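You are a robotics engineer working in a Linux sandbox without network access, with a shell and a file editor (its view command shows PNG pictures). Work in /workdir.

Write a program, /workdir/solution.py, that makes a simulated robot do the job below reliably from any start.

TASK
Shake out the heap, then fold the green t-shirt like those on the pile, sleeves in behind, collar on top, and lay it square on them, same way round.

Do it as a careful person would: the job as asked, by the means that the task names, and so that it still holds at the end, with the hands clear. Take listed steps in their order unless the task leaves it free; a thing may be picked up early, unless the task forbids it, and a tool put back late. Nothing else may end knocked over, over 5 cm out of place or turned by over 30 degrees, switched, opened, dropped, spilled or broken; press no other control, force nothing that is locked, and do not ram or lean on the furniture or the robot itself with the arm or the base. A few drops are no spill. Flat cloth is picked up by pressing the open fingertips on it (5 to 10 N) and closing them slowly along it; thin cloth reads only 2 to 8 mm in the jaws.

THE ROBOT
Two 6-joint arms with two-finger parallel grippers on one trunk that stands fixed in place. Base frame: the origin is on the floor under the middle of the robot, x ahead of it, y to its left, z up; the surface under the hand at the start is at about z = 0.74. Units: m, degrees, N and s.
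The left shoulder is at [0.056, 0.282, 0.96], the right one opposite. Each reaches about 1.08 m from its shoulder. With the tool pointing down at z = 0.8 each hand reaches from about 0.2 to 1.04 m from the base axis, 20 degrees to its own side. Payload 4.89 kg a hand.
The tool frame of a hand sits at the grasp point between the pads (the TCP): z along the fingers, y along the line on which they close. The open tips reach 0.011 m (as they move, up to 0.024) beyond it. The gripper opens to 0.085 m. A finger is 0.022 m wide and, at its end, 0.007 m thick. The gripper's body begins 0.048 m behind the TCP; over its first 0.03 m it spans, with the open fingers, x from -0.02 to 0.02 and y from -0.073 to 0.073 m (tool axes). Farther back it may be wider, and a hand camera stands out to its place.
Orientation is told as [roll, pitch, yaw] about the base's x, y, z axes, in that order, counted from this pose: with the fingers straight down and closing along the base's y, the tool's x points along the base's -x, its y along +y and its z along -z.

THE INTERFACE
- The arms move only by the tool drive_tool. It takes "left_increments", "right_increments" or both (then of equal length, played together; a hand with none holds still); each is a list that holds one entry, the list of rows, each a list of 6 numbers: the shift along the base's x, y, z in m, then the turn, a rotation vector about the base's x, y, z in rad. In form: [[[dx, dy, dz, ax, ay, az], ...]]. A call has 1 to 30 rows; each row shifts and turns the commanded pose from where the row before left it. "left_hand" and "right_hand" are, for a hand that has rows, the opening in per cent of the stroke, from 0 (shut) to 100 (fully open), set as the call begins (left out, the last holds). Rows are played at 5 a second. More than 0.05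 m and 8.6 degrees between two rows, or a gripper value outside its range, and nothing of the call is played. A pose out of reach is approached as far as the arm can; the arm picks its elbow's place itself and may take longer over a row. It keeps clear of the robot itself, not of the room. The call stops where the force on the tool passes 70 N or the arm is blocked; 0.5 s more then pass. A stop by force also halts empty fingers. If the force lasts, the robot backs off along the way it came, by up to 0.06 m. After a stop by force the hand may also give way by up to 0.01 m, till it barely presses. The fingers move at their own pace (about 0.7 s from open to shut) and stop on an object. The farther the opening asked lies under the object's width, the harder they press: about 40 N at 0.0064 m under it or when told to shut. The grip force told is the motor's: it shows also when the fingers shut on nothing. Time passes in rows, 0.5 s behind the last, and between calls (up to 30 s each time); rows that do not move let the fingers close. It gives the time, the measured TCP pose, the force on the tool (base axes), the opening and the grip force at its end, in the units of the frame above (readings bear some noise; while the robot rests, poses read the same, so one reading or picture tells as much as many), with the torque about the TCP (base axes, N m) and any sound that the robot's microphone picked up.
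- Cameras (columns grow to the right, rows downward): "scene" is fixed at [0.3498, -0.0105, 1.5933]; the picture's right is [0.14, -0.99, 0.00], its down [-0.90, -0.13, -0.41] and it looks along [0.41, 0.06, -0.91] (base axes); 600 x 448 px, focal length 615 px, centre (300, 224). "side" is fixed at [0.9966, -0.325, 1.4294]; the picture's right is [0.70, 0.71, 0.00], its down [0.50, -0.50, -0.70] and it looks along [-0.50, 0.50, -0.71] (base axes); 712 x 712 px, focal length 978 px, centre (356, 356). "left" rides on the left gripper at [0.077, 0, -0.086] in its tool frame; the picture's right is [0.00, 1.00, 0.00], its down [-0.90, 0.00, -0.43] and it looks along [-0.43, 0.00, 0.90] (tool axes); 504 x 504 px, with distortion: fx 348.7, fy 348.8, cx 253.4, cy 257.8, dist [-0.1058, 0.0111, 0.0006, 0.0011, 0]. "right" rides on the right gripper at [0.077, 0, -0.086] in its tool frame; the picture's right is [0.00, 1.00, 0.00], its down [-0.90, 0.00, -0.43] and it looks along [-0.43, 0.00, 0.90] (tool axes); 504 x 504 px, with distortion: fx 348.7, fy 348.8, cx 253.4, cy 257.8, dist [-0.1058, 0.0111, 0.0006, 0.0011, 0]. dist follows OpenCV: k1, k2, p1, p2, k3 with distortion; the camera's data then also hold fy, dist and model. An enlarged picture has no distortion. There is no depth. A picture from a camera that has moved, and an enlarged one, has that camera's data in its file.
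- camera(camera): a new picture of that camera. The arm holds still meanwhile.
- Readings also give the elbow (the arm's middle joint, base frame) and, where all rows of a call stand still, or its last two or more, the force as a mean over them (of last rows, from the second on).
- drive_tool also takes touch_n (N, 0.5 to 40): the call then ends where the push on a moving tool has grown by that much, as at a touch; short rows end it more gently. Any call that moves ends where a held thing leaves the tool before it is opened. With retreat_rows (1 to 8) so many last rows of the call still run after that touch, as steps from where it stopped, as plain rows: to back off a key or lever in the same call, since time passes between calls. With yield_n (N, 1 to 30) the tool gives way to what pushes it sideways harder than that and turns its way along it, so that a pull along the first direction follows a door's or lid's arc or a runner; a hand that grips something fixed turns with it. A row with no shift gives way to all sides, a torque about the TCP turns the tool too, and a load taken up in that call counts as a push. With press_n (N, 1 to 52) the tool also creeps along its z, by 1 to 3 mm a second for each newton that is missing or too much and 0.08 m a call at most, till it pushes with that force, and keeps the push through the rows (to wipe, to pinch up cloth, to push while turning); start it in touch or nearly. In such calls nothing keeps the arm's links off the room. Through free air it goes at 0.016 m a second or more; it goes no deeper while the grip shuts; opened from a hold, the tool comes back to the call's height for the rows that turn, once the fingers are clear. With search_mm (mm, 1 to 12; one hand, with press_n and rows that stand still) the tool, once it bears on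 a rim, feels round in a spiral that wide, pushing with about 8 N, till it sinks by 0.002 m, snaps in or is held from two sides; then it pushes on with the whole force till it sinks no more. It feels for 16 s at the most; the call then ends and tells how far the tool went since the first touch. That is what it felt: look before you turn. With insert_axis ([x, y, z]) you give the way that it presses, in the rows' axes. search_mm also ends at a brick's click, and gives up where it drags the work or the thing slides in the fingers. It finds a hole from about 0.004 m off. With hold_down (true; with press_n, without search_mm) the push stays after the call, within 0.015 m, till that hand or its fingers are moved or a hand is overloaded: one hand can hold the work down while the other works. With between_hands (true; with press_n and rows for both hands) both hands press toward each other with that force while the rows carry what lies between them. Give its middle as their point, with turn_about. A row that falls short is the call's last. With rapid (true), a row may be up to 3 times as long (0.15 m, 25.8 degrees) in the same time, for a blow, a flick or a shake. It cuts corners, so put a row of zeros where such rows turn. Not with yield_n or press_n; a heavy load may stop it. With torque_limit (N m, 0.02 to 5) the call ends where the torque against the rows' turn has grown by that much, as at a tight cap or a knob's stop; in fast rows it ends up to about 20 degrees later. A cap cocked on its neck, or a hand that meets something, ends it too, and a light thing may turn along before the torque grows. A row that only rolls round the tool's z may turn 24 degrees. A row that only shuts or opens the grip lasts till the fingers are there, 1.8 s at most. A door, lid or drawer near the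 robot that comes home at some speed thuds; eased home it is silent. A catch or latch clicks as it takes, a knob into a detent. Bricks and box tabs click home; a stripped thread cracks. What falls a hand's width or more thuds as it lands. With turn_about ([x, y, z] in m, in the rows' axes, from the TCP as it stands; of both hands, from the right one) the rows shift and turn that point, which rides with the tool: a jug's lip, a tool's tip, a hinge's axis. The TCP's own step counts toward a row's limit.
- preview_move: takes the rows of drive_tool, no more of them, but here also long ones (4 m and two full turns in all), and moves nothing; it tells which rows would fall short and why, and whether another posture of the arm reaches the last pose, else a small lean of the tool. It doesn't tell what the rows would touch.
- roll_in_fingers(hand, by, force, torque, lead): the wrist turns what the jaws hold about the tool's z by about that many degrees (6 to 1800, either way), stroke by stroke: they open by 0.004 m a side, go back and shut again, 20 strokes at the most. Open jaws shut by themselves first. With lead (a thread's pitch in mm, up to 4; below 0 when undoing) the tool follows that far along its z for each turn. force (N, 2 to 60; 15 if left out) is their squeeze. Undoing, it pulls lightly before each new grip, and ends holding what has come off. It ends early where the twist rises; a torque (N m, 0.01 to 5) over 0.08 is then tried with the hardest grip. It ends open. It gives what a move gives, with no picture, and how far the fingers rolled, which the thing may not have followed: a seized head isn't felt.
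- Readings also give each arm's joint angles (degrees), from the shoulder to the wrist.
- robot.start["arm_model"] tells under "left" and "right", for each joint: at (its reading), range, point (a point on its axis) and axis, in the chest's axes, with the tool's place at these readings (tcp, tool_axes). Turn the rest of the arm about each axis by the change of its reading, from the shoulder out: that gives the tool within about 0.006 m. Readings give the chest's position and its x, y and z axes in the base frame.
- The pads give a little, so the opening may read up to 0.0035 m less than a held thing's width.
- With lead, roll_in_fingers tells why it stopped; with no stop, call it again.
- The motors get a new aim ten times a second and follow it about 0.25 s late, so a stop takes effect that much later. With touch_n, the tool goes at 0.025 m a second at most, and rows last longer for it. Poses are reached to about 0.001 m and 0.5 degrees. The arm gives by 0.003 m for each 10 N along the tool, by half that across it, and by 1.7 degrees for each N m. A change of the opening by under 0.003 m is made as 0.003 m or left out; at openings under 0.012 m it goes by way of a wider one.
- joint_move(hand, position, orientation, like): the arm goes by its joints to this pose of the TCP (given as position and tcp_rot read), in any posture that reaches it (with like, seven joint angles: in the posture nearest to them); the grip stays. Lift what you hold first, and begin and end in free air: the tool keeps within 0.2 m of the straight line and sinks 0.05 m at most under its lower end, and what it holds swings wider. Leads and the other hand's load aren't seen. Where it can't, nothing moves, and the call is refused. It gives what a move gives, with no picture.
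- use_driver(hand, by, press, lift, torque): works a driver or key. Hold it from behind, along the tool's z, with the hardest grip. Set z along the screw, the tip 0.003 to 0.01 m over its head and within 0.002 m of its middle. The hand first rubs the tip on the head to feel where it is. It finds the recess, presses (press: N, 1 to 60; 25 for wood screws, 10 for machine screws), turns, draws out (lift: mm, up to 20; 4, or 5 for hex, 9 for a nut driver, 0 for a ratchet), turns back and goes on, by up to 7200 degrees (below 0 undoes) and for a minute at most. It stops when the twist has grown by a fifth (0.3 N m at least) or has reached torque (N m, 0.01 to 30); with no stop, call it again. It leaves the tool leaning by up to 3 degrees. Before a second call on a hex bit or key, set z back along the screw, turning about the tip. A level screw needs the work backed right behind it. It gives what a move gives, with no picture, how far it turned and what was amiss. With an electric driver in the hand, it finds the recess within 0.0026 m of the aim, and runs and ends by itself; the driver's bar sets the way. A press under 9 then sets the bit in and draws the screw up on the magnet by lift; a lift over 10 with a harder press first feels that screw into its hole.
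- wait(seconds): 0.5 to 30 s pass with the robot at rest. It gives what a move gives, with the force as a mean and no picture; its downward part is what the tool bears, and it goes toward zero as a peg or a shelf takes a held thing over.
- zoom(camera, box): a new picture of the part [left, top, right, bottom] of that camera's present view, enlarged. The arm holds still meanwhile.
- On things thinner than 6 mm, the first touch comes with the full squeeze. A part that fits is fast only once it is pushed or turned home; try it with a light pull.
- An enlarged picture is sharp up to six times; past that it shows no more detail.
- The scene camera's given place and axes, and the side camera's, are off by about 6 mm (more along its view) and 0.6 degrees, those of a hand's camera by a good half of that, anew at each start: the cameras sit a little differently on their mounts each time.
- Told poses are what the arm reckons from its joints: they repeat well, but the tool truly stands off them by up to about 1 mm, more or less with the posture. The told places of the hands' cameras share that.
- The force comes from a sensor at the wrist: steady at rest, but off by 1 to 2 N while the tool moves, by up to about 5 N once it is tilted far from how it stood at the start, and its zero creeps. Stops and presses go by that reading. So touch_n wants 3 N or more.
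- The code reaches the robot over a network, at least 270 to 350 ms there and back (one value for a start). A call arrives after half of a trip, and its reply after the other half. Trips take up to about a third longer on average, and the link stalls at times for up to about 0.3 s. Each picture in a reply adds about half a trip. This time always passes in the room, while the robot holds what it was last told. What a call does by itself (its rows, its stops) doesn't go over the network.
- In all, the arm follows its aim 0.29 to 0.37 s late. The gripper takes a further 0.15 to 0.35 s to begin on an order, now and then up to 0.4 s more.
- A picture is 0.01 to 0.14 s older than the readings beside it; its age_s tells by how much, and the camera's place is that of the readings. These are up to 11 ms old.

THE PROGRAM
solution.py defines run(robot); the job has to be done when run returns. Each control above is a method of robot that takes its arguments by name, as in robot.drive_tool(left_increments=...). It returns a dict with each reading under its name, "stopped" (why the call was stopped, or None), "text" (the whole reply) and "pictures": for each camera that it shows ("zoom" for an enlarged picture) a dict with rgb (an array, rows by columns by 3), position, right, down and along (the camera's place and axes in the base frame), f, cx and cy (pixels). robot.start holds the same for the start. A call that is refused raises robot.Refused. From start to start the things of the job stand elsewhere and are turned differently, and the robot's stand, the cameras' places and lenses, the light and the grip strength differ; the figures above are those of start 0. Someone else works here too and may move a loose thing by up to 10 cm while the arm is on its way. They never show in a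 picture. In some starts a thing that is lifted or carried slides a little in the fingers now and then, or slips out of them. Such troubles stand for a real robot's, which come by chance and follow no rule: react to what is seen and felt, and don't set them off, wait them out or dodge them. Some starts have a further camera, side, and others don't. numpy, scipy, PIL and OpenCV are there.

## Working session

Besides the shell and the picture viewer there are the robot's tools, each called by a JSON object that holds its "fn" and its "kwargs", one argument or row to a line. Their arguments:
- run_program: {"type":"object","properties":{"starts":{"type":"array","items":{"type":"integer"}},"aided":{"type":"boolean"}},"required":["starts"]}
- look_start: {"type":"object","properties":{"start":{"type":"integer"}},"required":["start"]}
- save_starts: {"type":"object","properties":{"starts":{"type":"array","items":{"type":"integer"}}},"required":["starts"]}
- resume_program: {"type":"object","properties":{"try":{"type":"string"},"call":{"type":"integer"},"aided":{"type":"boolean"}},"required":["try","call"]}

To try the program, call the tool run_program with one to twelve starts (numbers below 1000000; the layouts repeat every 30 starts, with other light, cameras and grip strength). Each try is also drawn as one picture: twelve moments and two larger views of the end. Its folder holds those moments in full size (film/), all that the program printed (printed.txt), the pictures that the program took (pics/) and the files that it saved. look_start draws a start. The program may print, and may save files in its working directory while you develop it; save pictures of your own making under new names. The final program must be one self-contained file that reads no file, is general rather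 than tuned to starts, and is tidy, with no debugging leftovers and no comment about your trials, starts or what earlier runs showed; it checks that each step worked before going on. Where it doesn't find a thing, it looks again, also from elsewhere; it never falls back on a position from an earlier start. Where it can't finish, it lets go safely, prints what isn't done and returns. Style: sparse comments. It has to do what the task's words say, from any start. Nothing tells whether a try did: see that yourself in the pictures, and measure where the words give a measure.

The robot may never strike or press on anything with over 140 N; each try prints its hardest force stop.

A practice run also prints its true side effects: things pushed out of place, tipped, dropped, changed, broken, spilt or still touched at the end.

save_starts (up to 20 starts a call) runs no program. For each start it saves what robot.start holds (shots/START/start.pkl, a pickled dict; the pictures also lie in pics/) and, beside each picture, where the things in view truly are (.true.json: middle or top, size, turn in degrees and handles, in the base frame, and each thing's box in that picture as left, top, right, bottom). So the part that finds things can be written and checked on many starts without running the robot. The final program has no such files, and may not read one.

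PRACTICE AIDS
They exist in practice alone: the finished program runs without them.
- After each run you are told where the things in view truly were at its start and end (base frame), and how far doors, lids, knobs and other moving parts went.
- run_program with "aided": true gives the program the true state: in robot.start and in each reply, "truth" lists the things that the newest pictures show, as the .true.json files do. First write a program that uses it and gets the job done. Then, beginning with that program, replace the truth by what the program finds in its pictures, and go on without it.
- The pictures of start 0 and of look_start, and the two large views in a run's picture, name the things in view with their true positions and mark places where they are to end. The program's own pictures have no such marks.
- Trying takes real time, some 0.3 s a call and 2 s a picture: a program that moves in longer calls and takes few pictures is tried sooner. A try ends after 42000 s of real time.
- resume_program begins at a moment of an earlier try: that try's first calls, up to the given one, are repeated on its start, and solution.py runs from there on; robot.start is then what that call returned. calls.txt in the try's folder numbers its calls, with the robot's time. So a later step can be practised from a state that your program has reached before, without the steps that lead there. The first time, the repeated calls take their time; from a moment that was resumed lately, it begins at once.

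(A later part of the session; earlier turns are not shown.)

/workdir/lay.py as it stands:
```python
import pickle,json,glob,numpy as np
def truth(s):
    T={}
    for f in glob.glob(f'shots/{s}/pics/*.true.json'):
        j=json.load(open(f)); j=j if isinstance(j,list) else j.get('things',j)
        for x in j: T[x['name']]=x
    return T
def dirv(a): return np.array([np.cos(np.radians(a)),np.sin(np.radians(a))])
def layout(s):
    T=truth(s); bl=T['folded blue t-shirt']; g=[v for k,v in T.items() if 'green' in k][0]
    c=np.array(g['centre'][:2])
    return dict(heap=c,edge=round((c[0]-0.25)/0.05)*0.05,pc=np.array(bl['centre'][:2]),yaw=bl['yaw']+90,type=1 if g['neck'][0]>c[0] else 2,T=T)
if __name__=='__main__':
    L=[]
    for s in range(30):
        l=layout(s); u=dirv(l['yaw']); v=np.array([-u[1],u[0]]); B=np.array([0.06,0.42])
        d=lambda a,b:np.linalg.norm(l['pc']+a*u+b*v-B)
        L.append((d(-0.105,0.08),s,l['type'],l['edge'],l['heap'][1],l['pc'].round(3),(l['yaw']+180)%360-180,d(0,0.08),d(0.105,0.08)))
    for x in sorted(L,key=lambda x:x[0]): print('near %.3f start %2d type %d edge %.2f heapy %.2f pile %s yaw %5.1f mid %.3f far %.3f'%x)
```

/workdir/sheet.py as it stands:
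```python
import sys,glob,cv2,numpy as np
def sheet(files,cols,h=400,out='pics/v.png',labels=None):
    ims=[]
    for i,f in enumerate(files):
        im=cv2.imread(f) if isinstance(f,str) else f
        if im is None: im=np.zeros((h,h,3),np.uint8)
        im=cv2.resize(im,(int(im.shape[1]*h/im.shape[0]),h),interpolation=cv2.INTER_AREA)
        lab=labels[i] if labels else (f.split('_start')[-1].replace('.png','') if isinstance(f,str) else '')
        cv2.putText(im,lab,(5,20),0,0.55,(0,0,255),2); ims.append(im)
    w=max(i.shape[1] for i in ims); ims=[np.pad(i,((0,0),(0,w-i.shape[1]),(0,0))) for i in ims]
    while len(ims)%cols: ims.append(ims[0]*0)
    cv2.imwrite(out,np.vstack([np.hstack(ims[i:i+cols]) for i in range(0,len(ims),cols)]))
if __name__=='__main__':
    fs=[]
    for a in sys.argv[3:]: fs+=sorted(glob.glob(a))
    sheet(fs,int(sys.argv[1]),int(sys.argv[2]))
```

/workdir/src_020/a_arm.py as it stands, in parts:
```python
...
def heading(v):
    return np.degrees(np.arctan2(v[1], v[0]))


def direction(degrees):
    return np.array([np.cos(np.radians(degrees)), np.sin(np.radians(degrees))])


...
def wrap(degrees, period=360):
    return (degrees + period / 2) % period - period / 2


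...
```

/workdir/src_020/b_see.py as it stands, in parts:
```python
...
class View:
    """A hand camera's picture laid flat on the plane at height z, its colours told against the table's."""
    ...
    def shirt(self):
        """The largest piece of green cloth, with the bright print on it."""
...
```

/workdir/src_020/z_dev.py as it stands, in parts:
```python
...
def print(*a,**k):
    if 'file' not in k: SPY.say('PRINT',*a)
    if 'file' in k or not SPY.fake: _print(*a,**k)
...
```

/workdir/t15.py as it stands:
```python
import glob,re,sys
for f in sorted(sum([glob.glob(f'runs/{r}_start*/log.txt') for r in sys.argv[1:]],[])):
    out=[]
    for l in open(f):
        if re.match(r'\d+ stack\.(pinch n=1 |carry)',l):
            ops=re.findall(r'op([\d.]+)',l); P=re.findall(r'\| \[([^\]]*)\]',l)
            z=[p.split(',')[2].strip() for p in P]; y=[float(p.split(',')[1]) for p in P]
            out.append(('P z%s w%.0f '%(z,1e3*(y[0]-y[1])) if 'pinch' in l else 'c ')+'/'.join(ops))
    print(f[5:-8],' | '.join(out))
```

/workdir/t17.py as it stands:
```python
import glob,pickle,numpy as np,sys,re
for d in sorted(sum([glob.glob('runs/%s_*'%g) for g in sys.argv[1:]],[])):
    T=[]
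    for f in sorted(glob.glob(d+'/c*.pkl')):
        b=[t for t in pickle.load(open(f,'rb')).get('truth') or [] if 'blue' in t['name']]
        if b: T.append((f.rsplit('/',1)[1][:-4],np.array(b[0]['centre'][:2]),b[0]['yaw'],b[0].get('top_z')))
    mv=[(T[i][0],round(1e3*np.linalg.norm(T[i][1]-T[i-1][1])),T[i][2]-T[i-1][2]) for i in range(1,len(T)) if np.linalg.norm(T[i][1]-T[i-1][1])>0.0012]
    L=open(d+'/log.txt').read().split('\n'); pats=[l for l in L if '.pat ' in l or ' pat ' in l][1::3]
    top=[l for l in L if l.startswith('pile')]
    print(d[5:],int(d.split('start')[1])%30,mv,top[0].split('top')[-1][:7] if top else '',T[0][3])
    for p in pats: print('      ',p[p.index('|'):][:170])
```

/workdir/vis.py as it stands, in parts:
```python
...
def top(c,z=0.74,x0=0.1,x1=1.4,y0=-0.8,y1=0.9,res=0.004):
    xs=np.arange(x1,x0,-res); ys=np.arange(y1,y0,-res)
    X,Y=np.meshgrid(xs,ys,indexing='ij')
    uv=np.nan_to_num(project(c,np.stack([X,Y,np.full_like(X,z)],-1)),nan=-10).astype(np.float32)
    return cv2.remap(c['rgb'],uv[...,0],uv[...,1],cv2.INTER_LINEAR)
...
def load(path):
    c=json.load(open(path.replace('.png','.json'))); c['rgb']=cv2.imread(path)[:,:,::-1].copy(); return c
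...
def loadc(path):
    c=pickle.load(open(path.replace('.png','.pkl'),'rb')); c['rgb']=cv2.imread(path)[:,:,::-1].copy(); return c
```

```bash
cd /workdir && cat > t20.py <<'EOF'
import pickle,numpy as np,cv2
from vis import *
from sheet import sheet
exec(open('src/a_arm.py').read()+open('src/b_see.py').read())
R=pickle.load(open('/workdir/t19.pkl','rb')); ims,lab=[],[]
for r in sorted(R,key=lambda r:-max(c[0] for c in r['collars'])):
    if r['hem'] is not None and r['fit']>0.95 and r['w']<0.327 and r['err']<0.03: continue
    d,a,p=max(r['collars'],key=lambda c:c[0])
    if d<0.013: continue
    e=np.linalg.norm(p-r['neck']); up=r['neck']-r['own'][:2].mean(0)
    print('%-26s dark %.3f err %3.0f axis %4d true %4.0f up %d hem %s'%(r['f'],d,1e3*e,wrap(a),heading(up),r['up'],None if r['hem'] is None else (round(r['fit'],2),round(r['w'],3))))
    c=loadc('runs/'+r['f']+'_left.png'); g=View(c,0.746).shirt(); m=g.centre
    im=top(c,0.746,m[0]-.33,m[0]+.33,m[1]-.33,m[1]+.33,0.003)[:,:,::-1].copy(); px=lambda q:(int((m[1]+.33-q[1])/.003),int((m[0]+.33-q[0])/.003))
    cv2.arrowedLine(im,px(p),px(p+0.06*direction(a)),(0,0,255),1)
    for q in r['own'][2:]: cv2.circle(im,px(q),3,(255,0,255),-1)
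    ims.append(im); lab.append('%s %.3f'%(r['f'].split('start')[1][:7],d))
sheet(ims[:48],8,220,labels=lab[:48])
EOF
OMP_NUM_THREADS=1 python3 t20.py
```

```text
021_start101/c12_mishap    dark 0.039 err   8 axis  -10 true    9 up 1 hem None
021_start106/c21_lay       dark 0.039 err   3 axis  -70 true  -53 up 1 hem None
021_start106/c12_lay       dark 0.039 err   2 axis  -70 true  -38 up 1 hem None
021_start101/c27_flat      dark 0.037 err   3 axis    0 true   -9 up 1 hem (np.float64(0.96), np.float64(0.334))
021_start101/c30_flat      dark 0.037 err   3 axis -100 true  -92 up 1 hem (np.float64(0.99), np.float64(0.293))
013_start2/c51_lay         dark 0.036 err   3 axis  -50 true  -32 up 0 hem None
021_start94/c38_flat       dark 0.036 err   7 axis  -10 true  -16 up 1 hem (np.float64(0.98), np.float64(0.267))
021_start101/c33_mishap    dark 0.035 err   4 axis  -90 true  -92 up 1 hem (np.float64(0.95), np.float64(0.347))
021_start94/c49_lay        dark 0.034 err   9 axis    0 true   -4 up 1 hem (np.float64(0.99), np.float64(0.299))
021_start103/c33_flat      dark 0.034 err  18 axis  -30 true  -60 up 1 hem (np.float64(0.94), np.float64(0.36))
014_start15/c25_off        dark 0.033 err 188 axis   40 true  -75 up 0 hem None
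021_start101/c15_lay       dark 0.033 err  19 axis    0 true    1 up 1 hem None
021_start94/c41_flat       dark 0.032 err   6 axis  -20 true  -14 up 1 hem (np.float64(0.97), np.float64(0.346))
021_start103/c51_lay       dark 0.031 err  19 axis -140 true -156 up 1 hem None
021_start94/c45_lay        dark 0.031 err 363 axis  -90 true   77 up 1 hem None
021_start101/c69_flat      dark 0.031 err  30 axis  -20 true   -1 up 1 hem None
021_start103/c39_flat      dark 0.030 err 175 axis  -40 true   23 up 0 hem (np.float64(0.91), np.float64(0.292))
021_start94/c35_lay        dark 0.030 err  97 axis   70 true   55 up 1 hem (np.float64(0.99), np.float64(0.305))
021_start101/c51_flat      dark 0.030 err   9 axis   20 true    3 up 1 hem None
016_start66/c37_mishap     dark 0.030 err 182 axis   20 true  -87 up 1 hem None
021_start93/c09_mishap     dark 0.029 err  30 axis  -20 true   56 up 0 hem None
021_start108/c26_flat      dark 0.029 err 150 axis  -60 true    0 up 1 hem (np.float64(1.0), np.float64(0.252))
021_start108/c32_lay       dark 0.029 err  38 axis  -10 true   -3 up 0 hem None
021_start101/c21_lay       dark 0.028 err  39 axis  -10 true  -16 up 0 hem None
016_start66/c28_lay        dark 0.028 err 203 axis  -20 true   -6 up 1 hem None
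021_start108/c29_flat      dark 0.028 err 159 axis  -60 true   -0 up 1 hem None
021_start108/c35_lay       dark 0.028 err 144 axis   80 true   -2 up 1 hem (np.float64(0.91), np.float64(0.3))
016_start66/c25_mishap     dark 0.027 err 130 axis -140 true  -53 up 1 hem None
021_start94/c26_lay        dark 0.027 err 209 axis  -40 true  152 up 1 hem None
016_start69/c10_mishap     dark 0.027 err  87 axis   40 true    0 up 0 hem None
016_start73/c45_mishap     dark 0.027 err  51 axis    0 true   62 up 1 hem None
021_start101/c66_flat      dark 0.027 err 180 axis   70 true   -1 up 1 hem (np.float64(0.94), np.float64(0.248))
021_start101/c18_lay       dark 0.027 err  45 axis   40 true   47 up 0 hem (np.float64(0.91), np.float64(0.348))
014_start15/c28_lay        dark 0.027 err 199 axis   80 true  154 up 0 hem (np.float64(0.92), np.float64(0.346))
013_start2/c36_lay         dark 0.027 err  35 axis  -40 true   -3 up 0 hem None
016_start73/c30_mishap     dark 0.026 err  58 axis   10 true   68 up 1 hem None
021_start108/c17_mishap    dark 0.026 err  12 axis  -20 true   -7 up 0 hem None
013_start2/c39_lay         dark 0.026 err  38 axis   80 true   20 up 0 hem (np.float64(0.93), np.float64(0.27))
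021_start103/c45_flat      dark 0.026 err 173 axis -180 true  -92 up 0 hem (np.float64(0.93), np.float64(0.27))
016_start66/c43_lay        dark 0.026 err 160 axis -170 true -108 up 1 hem (np.float64(1.0), np.float64(0.329))
021_start103/c42_lay       dark 0.026 err  36 axis  -20 true  -66 up 0 hem (np.float64(0.93), np.float64(0.26))
013_start2/c48_mishap      dark 0.026 err 113 axis -180 true  128 up 0 hem None
021_start101/c24_lay       dark 0.026 err  69 axis   70 true   66 up 1 hem (np.float64(1.0), np.float64(0.287))
016_start78/c34_lay        dark 0.025 err 172 axis  -90 true -165 up 1 hem (np.float64(0.92), np.float64(0.34))
021_start103/c36_lay       dark 0.025 err  22 axis  100 true   96 up 0 hem (np.float64(0.92), np.float64(0.309))
021_start101/c57_mishap    dark 0.025 err  56 axis -170 true  123 up 0 hem None
021_start101/c54_lay       dark 0.025 err  70 axis   70 true   69 up 0 hem (np.float64(1.0), np.float64(0.302))
016_start73/c36_mishap     dark 0.025 err  48 axis   10 true   62 up 1 hem None
013_start2/c30_lay         dark 0.025 err 231 axis  140 true   40 up 0 hem None
021_start108/c23_flat      dark 0.025 err 150 axis  -50 true    0 up 1 hem (np.float64(1.0), np.float64(0.278))
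016_start73/c39_mishap     dark 0.025 err  48 axis   10 true   62 up 1 hem None
021_start103/c48_lay       dark 0.025 err  48 axis  170 true -171 up 0 hem None
021_start94/c29_lay        dark 0.025 err 198 axis   40 true  -27 up 0 hem (np.float64(1.0), np.float64(0.363))
016_start73/c48_mishap     dark 0.025 err  64 axis   10 true   62 up 1 hem None
021_start108/c47_lay       dark 0.025 err 208 axis   60 true -130 up 0 hem None
016_start73/c42_mishap     dark 0.025 err  48 axis   10 true   62 up 1 hem None
021_start101/c39_lay       dark 0.024 err 157 axis  -30 true   59 up 0 hem None
021_start106/c18_lay       dark 0.024 err 134 axis   90 true   30 up 1 hem None
016_start78/c24_lay        dark 0.024 err 161 axis   60 true   -1 up 1 hem None
016_start78/c18_mishap     dark 0.024 err 270 axis -130 true   -0 up 1 hem None
021_start114/c30_lay       dark 0.024 err 212 axis  150 true -168 up 0 hem None
021_start94/c23_mishap     dark 0.024 err 153 axis -160 true   45 up 1 hem None
013_start2/c11_mishap      dark 0.024 err  96 axis  -40 true  -46 up 1 hem None
016_start78/c42_lay        dark 0.024 err 153 axis  -90 true -150 up 0 hem None
021_start103/c30_lay       dark 0.024 err 202 axis -110 true  -32 up 1 hem (np.float64(0.98), np.float64(0.341))
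021_start103/c24_mishap    dark 0.023 err 109 axis -130 true   32 up 0 hem None
021_start108/c44_lay       dark 0.023 err 225 axis -170 true   -1 up 0 hem None
021_start101/c45_lay       dark 0.023 err 202 axis  150 true -174 up 0 hem (np.float64(0.97), np.float64(0.292))
013_start2/c42_lay         dark 0.023 err  96 axis  -40 true  -34 up 1 hem None
013_start2/c33_lay         dark 0.023 err 143 axis   20 true  -28 up 0 hem (np.float64(0.93), np.float64(0.341))
021_start114/c27_off       dark 0.023 err 161 axis -140 true  -59 up 0 hem None
016_start73/c33_mishap     dark 0.023 err  71 axis  -10 true   68 up 1 hem None
016_start66/c34_mishap     dark 0.023 err 126 axis -110 true  -67 up 1 hem None
021_start101/c48_lay       dark 0.022 err 309 axis   70 true  -64 up 0 hem (np.float64(0.96), np.float64(0.27))
021_start108/c38_flat      dark 0.022 err 177 axis  -60 true    2 up 0 hem (np.float64(1.0), np.float64(0.255))
021_start108/c20_lay       dark 0.022 err 437 axis  160 true    7 up 1 hem (np.float64(0.93), np.float64(0.309))
021_start94/c32_lay        dark 0.022 err 300 axis -170 true   -7 up 0 hem None
016_start73/c27_mishap     dark 0.022 err 106 axis   10 true   68 up 1 hem None
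021_start101/c42_lay       dark 0.022 err 211 axis    0 true  -43 up 0 hem None
021_start106/c09_mishap    dark 0.021 err  82 axis   80 true   92 up 1 hem None
016_start73/c23_mishap     dark 0.021 err  53 axis   70 true   90 up 1 hem None
016_start78/c30_lay        dark 0.021 err  44 axis -160 true -159 up 0 hem None
016_start66/c40_lay        dark 0.021 err 201 axis  100 true  159 up 1 hem None
014_start15/c32_lay        dark 0.021 err 176 axis  -10 true  -95 up 0 hem None
016_start78/c38_lay        dark 0.021 err 180 axis  -20 true  -86 up 0 hem None
021_start110/c18_mishap    dark 0.020 err 397 axis -180 true    5 up 1 hem (np.float64(0.98), np.float64(0.349))
021_start103/c27_off       dark 0.020 err 159 axis -140 true   67 up 0 hem None
016_start73/c24_mishap     dark 0.020 err  72 axis  110 true   90 up 1 hem None
021_start103/c25_mishap    dark 0.019 err  98 axis -130 true   32 up 0 hem None
021_start108/c41_mishap    dark 0.019 err  55 axis -170 true   37 up 0 hem None
013_start2/c45_lay         dark 0.018 err  83 axis   70 true   63 up 0 hem (np.float64(1.0), np.float64(0.309))
021_start101/c36_lay       dark 0.018 err 206 axis -130 true  168 up 0 hem None
021_start101/c60_lay       dark 0.018 err 213 axis   80 true   -5 up 0 hem None
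```

View /workdir/pics/v.png

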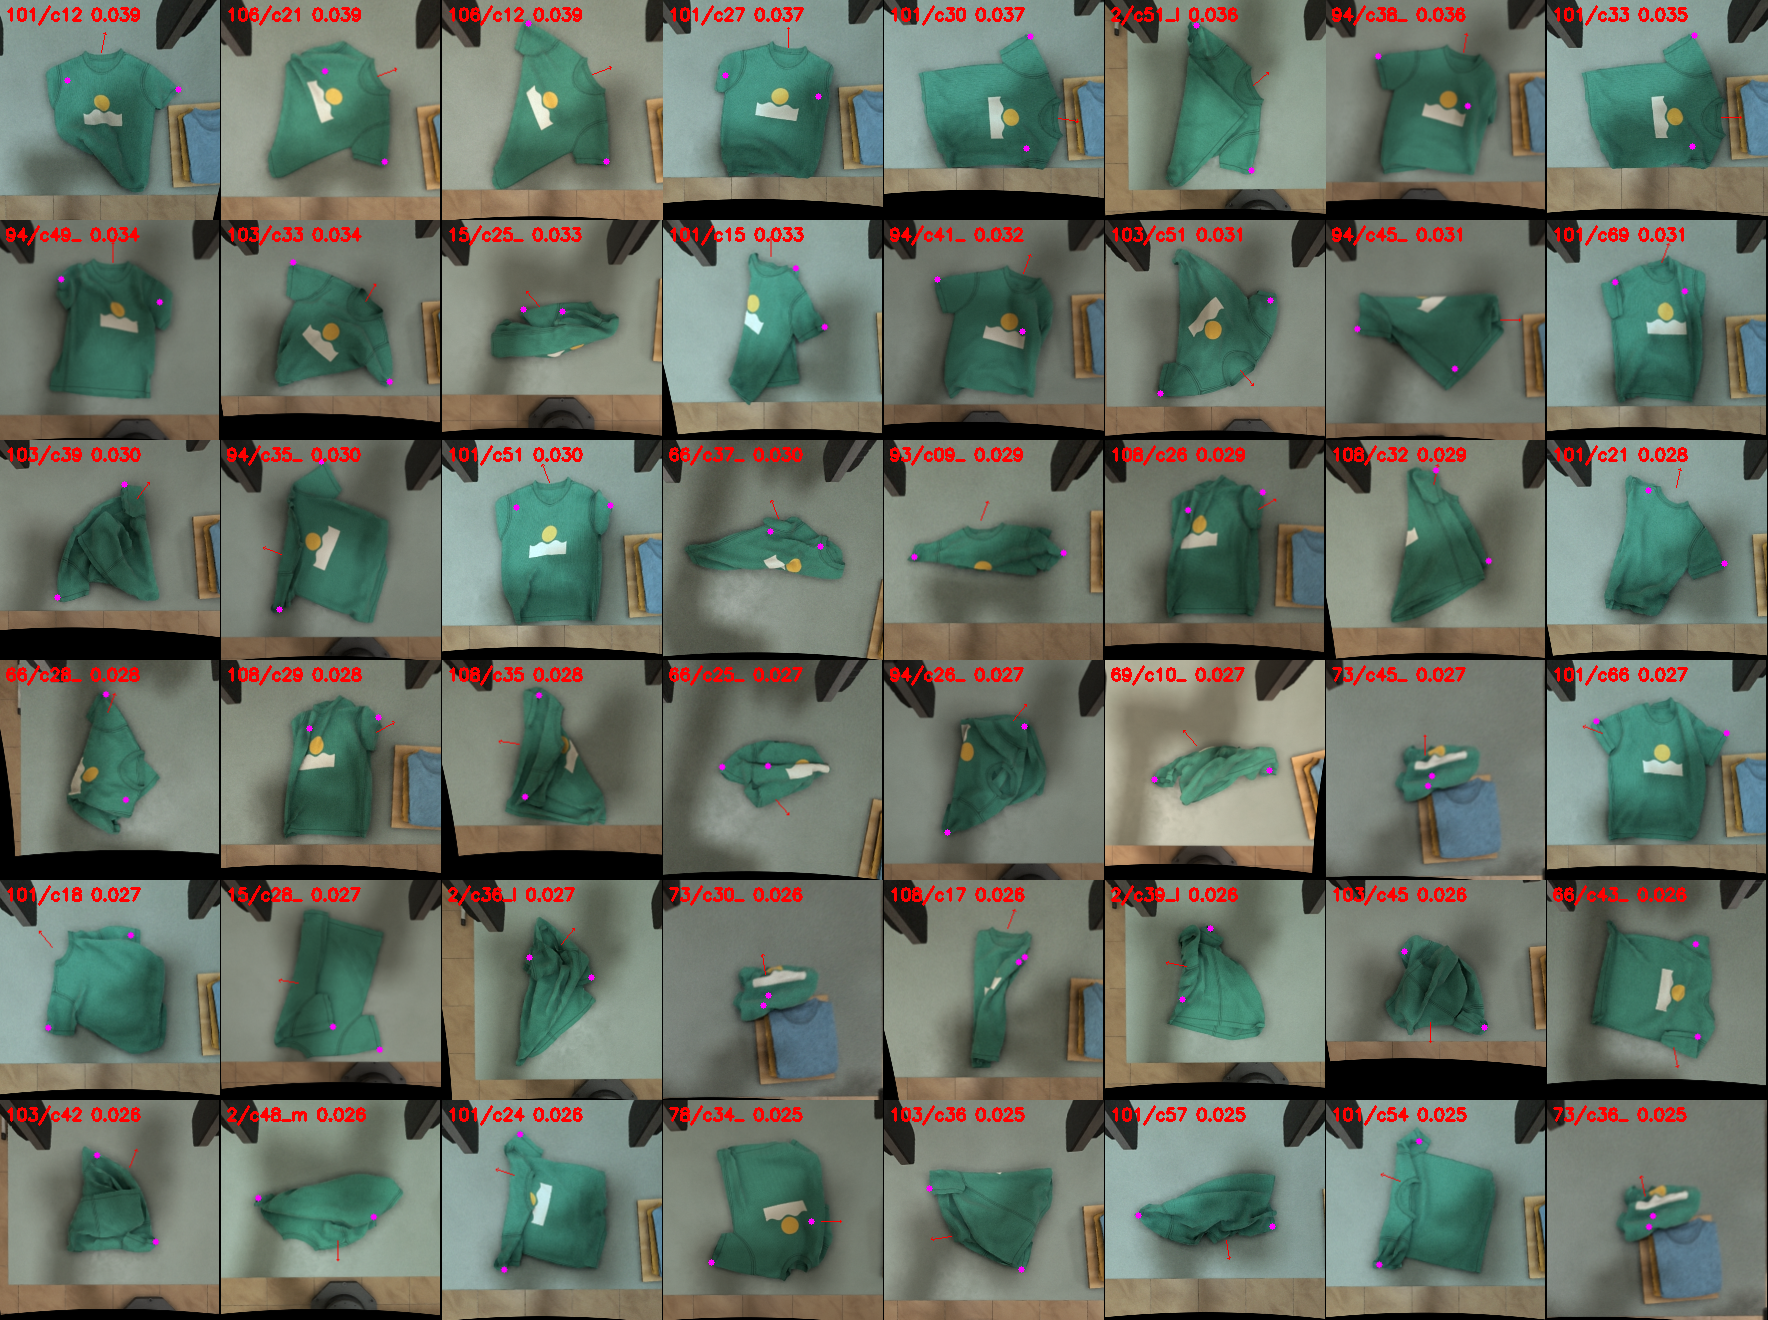

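```bash
cd /workdir && OMP_NUM_THREADS=1 python3 meas.py '021_*' square_up_right 5 | cut -c1-150; python3 t17.py 021 | cut -c1-150 | grep -v "^  "; python3 t15.py 021
```

```text
 93 far +7 near -6 left -2 right +7 | L 230 W 194 | widths 193 187 173 157 | top 0.835 open 0.25 neck [103   2] corners [(-100, 76), (-94, -84), (95, 
 93 far +8 near -5 left -4 right -4 | L 232 W 181 | widths 181 177 171 159 | top 0.836 open 0.25 neck [100   4] corners [(-101, 76), (-94, -85), (94, 
 94 far -1 near +1 left +17 right +13 | L 229 W 219 | widths 209 216 192 69 | top 0.843 open 0.27 neck [ 97 -18] corners [(-115, 68), (-96, -82), (93,
 94 far -1 near +4 left +11 right +1 | L 232 W 201 | widths 191 201 174 81 | top 0.845 open 0.26 neck [ 95 -11] corners [(-115, 69), (-94, -82), (92, 
103 far -1 near -9 left +14 right +7 | L 219 W 210 | widths 207 195 180 164 | top 0.841 open 0.28 neck [107   3] corners [(-101, 74), (-104, -85), (88
103 far -1 near -10 left +11 right +4 | L 218 W 204 | widths 199 192 179 166 | top 0.841 open 0.28 neck [107   4] corners [(-101, 75), (-104, -86), (8
103 far -2 near -10 left +7 right +4 | L 217 W 200 | widths 196 186 176 167 | top 0.841 open 0.27 neck [107   3] corners [(-100, 77), (-104, -87), (86
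106 far -10 near -4 left +7 right -12 | L 215 W 184 | widths 181 176 163 158 | top 0.834 open 0.25 neck [92 -3] corners [(-104, 78), (-97, -80), (91, 
106 far -9 near -6 left +5 right -16 | L 214 W 178 | widths 172 170 162 159 | top 0.834 open 0.25 neck [90 -4] corners [(-103, 80), (-97, -80), (91, -
108 far -8 near -6 left -17 right +17 | L 215 W 189 | widths 185 182 161 151 | top 0.834 open 0.24 neck [ 96 -30] corners [(-104, -82), (97, -106), (8
108 far -6 near -7 left -17 right +3 | L 216 W 175 | widths 171 174 158 153 | top 0.836 open 0.24 neck [ 95 -24] corners [(-100, 72), (-101, -85), (98
110 far -4 near -12 left -1 right +13 | L 213 W 201 | widths 199 189 169 152 | top 0.836 open 0.26 neck [96  1] corners [(-98, -78), (100, -87), (95, 
110 far -5 near -11 left -6 right +2 | L 213 W 185 | widths 184 182 167 153 | top 0.835 open 0.25 neck [96  3] corners [(-98, -79), (102, -84), (95, 8
111 far +8 near -16 left -13 right +13 | L 221 W 189 | widths 187 179 164 149 | top 0.833 open 0.25 neck [102 -23] corners [(-105, -77), (86, -109), (
111 far +7 near -18 left -14 right +4 | L 218 W 179 | widths 179 175 163 150 | top 0.833 open 0.25 neck [101 -21] corners [(-103, -78), (92, -93), (10
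114 far -3 near -15 left +4 right -2 | L 211 W 191 | widths 191 182 162 158 | top 0.834 open 0.26 neck [99  2] corners [(-101, -81), (96, -86), (89, 1
114 far -1 near -15 left -6 right -9 | L 213 W 174 | widths 173 170 160 158 | top 0.834 open 0.25 neck [102   1] corners [(-102, -82), (94, -85), (90,
115 far +5 near -10 left -8 right +13 | L 224 W 194 | widths 194 187 175 163 | top 0.834 open 0.26 neck [99 -2] corners [(-90, 88), (-103, -77), (81, 
115 far +5 near -11 left -9 right -0 | L 223 W 180 | widths 176 177 172 164 | top 0.837 open 0.26 neck [99  3] corners [(-90, 88), (-101, -77), (98, -
118 far -6 near -11 left -7 right -7 | L 212 W 175 | widths 171 172 165 164 | top 0.834 open 0.24 neck [96  4] corners [(-102, 78), (-92, -81), (105, 
119 far +2 near -10 left -7 right +9 | L 221 W 191 | widths 191 189 175 161 | top 0.836 open 0.25 neck [ 96 -10] corners [(-100, 70), (-102, -79), (97
119 far +2 near -9 left -8 right +2 | L 222 W 183 | widths 180 180 172 162 | top 0.837 open 0.24 neck [ 87 -10] corners [(-101, 70), (-100, -80), (100
021_start101 11 []  None s None
021_start103 13 []  0.7853 None
021_start106 16 []  0.7837 None
021_start108 18 []  0.7817 None
021_start110 20 []  0.7841 None
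021_start111 21 []  0.7846 None
021_start114 24 []  0.7856 None
021_start115 25 []  0.7838 None
021_start118 28 []  0.7856 None
021_start119 29 []  0.7827 None
021_start93 3 []  0.7843 None
021_start94 4 []  0.7827 None
021_start101 
021_start103 P z['0.748', '0.748'] w97 8.4/6.4 | P z['0.748', '0.747'] w104 6.7/4.9 | P z['0.749', '0.747'] w113 6.7/4.3 | c 4.9/4.1 | c 4.9/4.1
021_start106 P z['0.75', '0.749'] w102 7.1/8.0 | c 6.7/7.6 | c 6.7/7.6
021_start108 P z['0.749', '0.749'] w96 7.2/7.2 | c 6.8/6.8 | c 6.8/6.8
021_start110 P z['0.748', '0.748'] w95 7.1/8.0 | c 6.4/6.9 | c 6.4/6.9
021_start111 P z['0.75', '0.749'] w99 6.1/7.6 | c 5.8/7.2 | c 5.0/7.2
021_start114 P z['0.749', '0.748'] w103 7.7/6.8 | P z['0.749', '0.748'] w104 7.1/7.1 | c 6.8/6.8 | c 6.8/6.8
021_start115 P z['0.749', '0.749'] w112 6.5/6.5 | c 6.5/6.5
021_start118 P z['0.748', '0.747'] w108 6.7/8.1 | c 6.7/8.1 | c 6.7/8.1
021_start119 P z['0.749', '0.749'] w101 7.3/7.3 | c 6.9/6.9 | c 6.9/6.9
021_start93 P z['0.748', '0.749'] w104 6.8/7.2 | c 6.4/6.0 | c 6.4/6.0
021_start94 P z['0.748', '0.748'] w105 6.6/7.0 | c 6.6/7.0 | P z['0.747', '0.747'] w102 4.3/5.9 | P z['0.748', '0.747'] w113 5.9/5.9 | c 5.5/4.3 | c 5.5/4.3
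```

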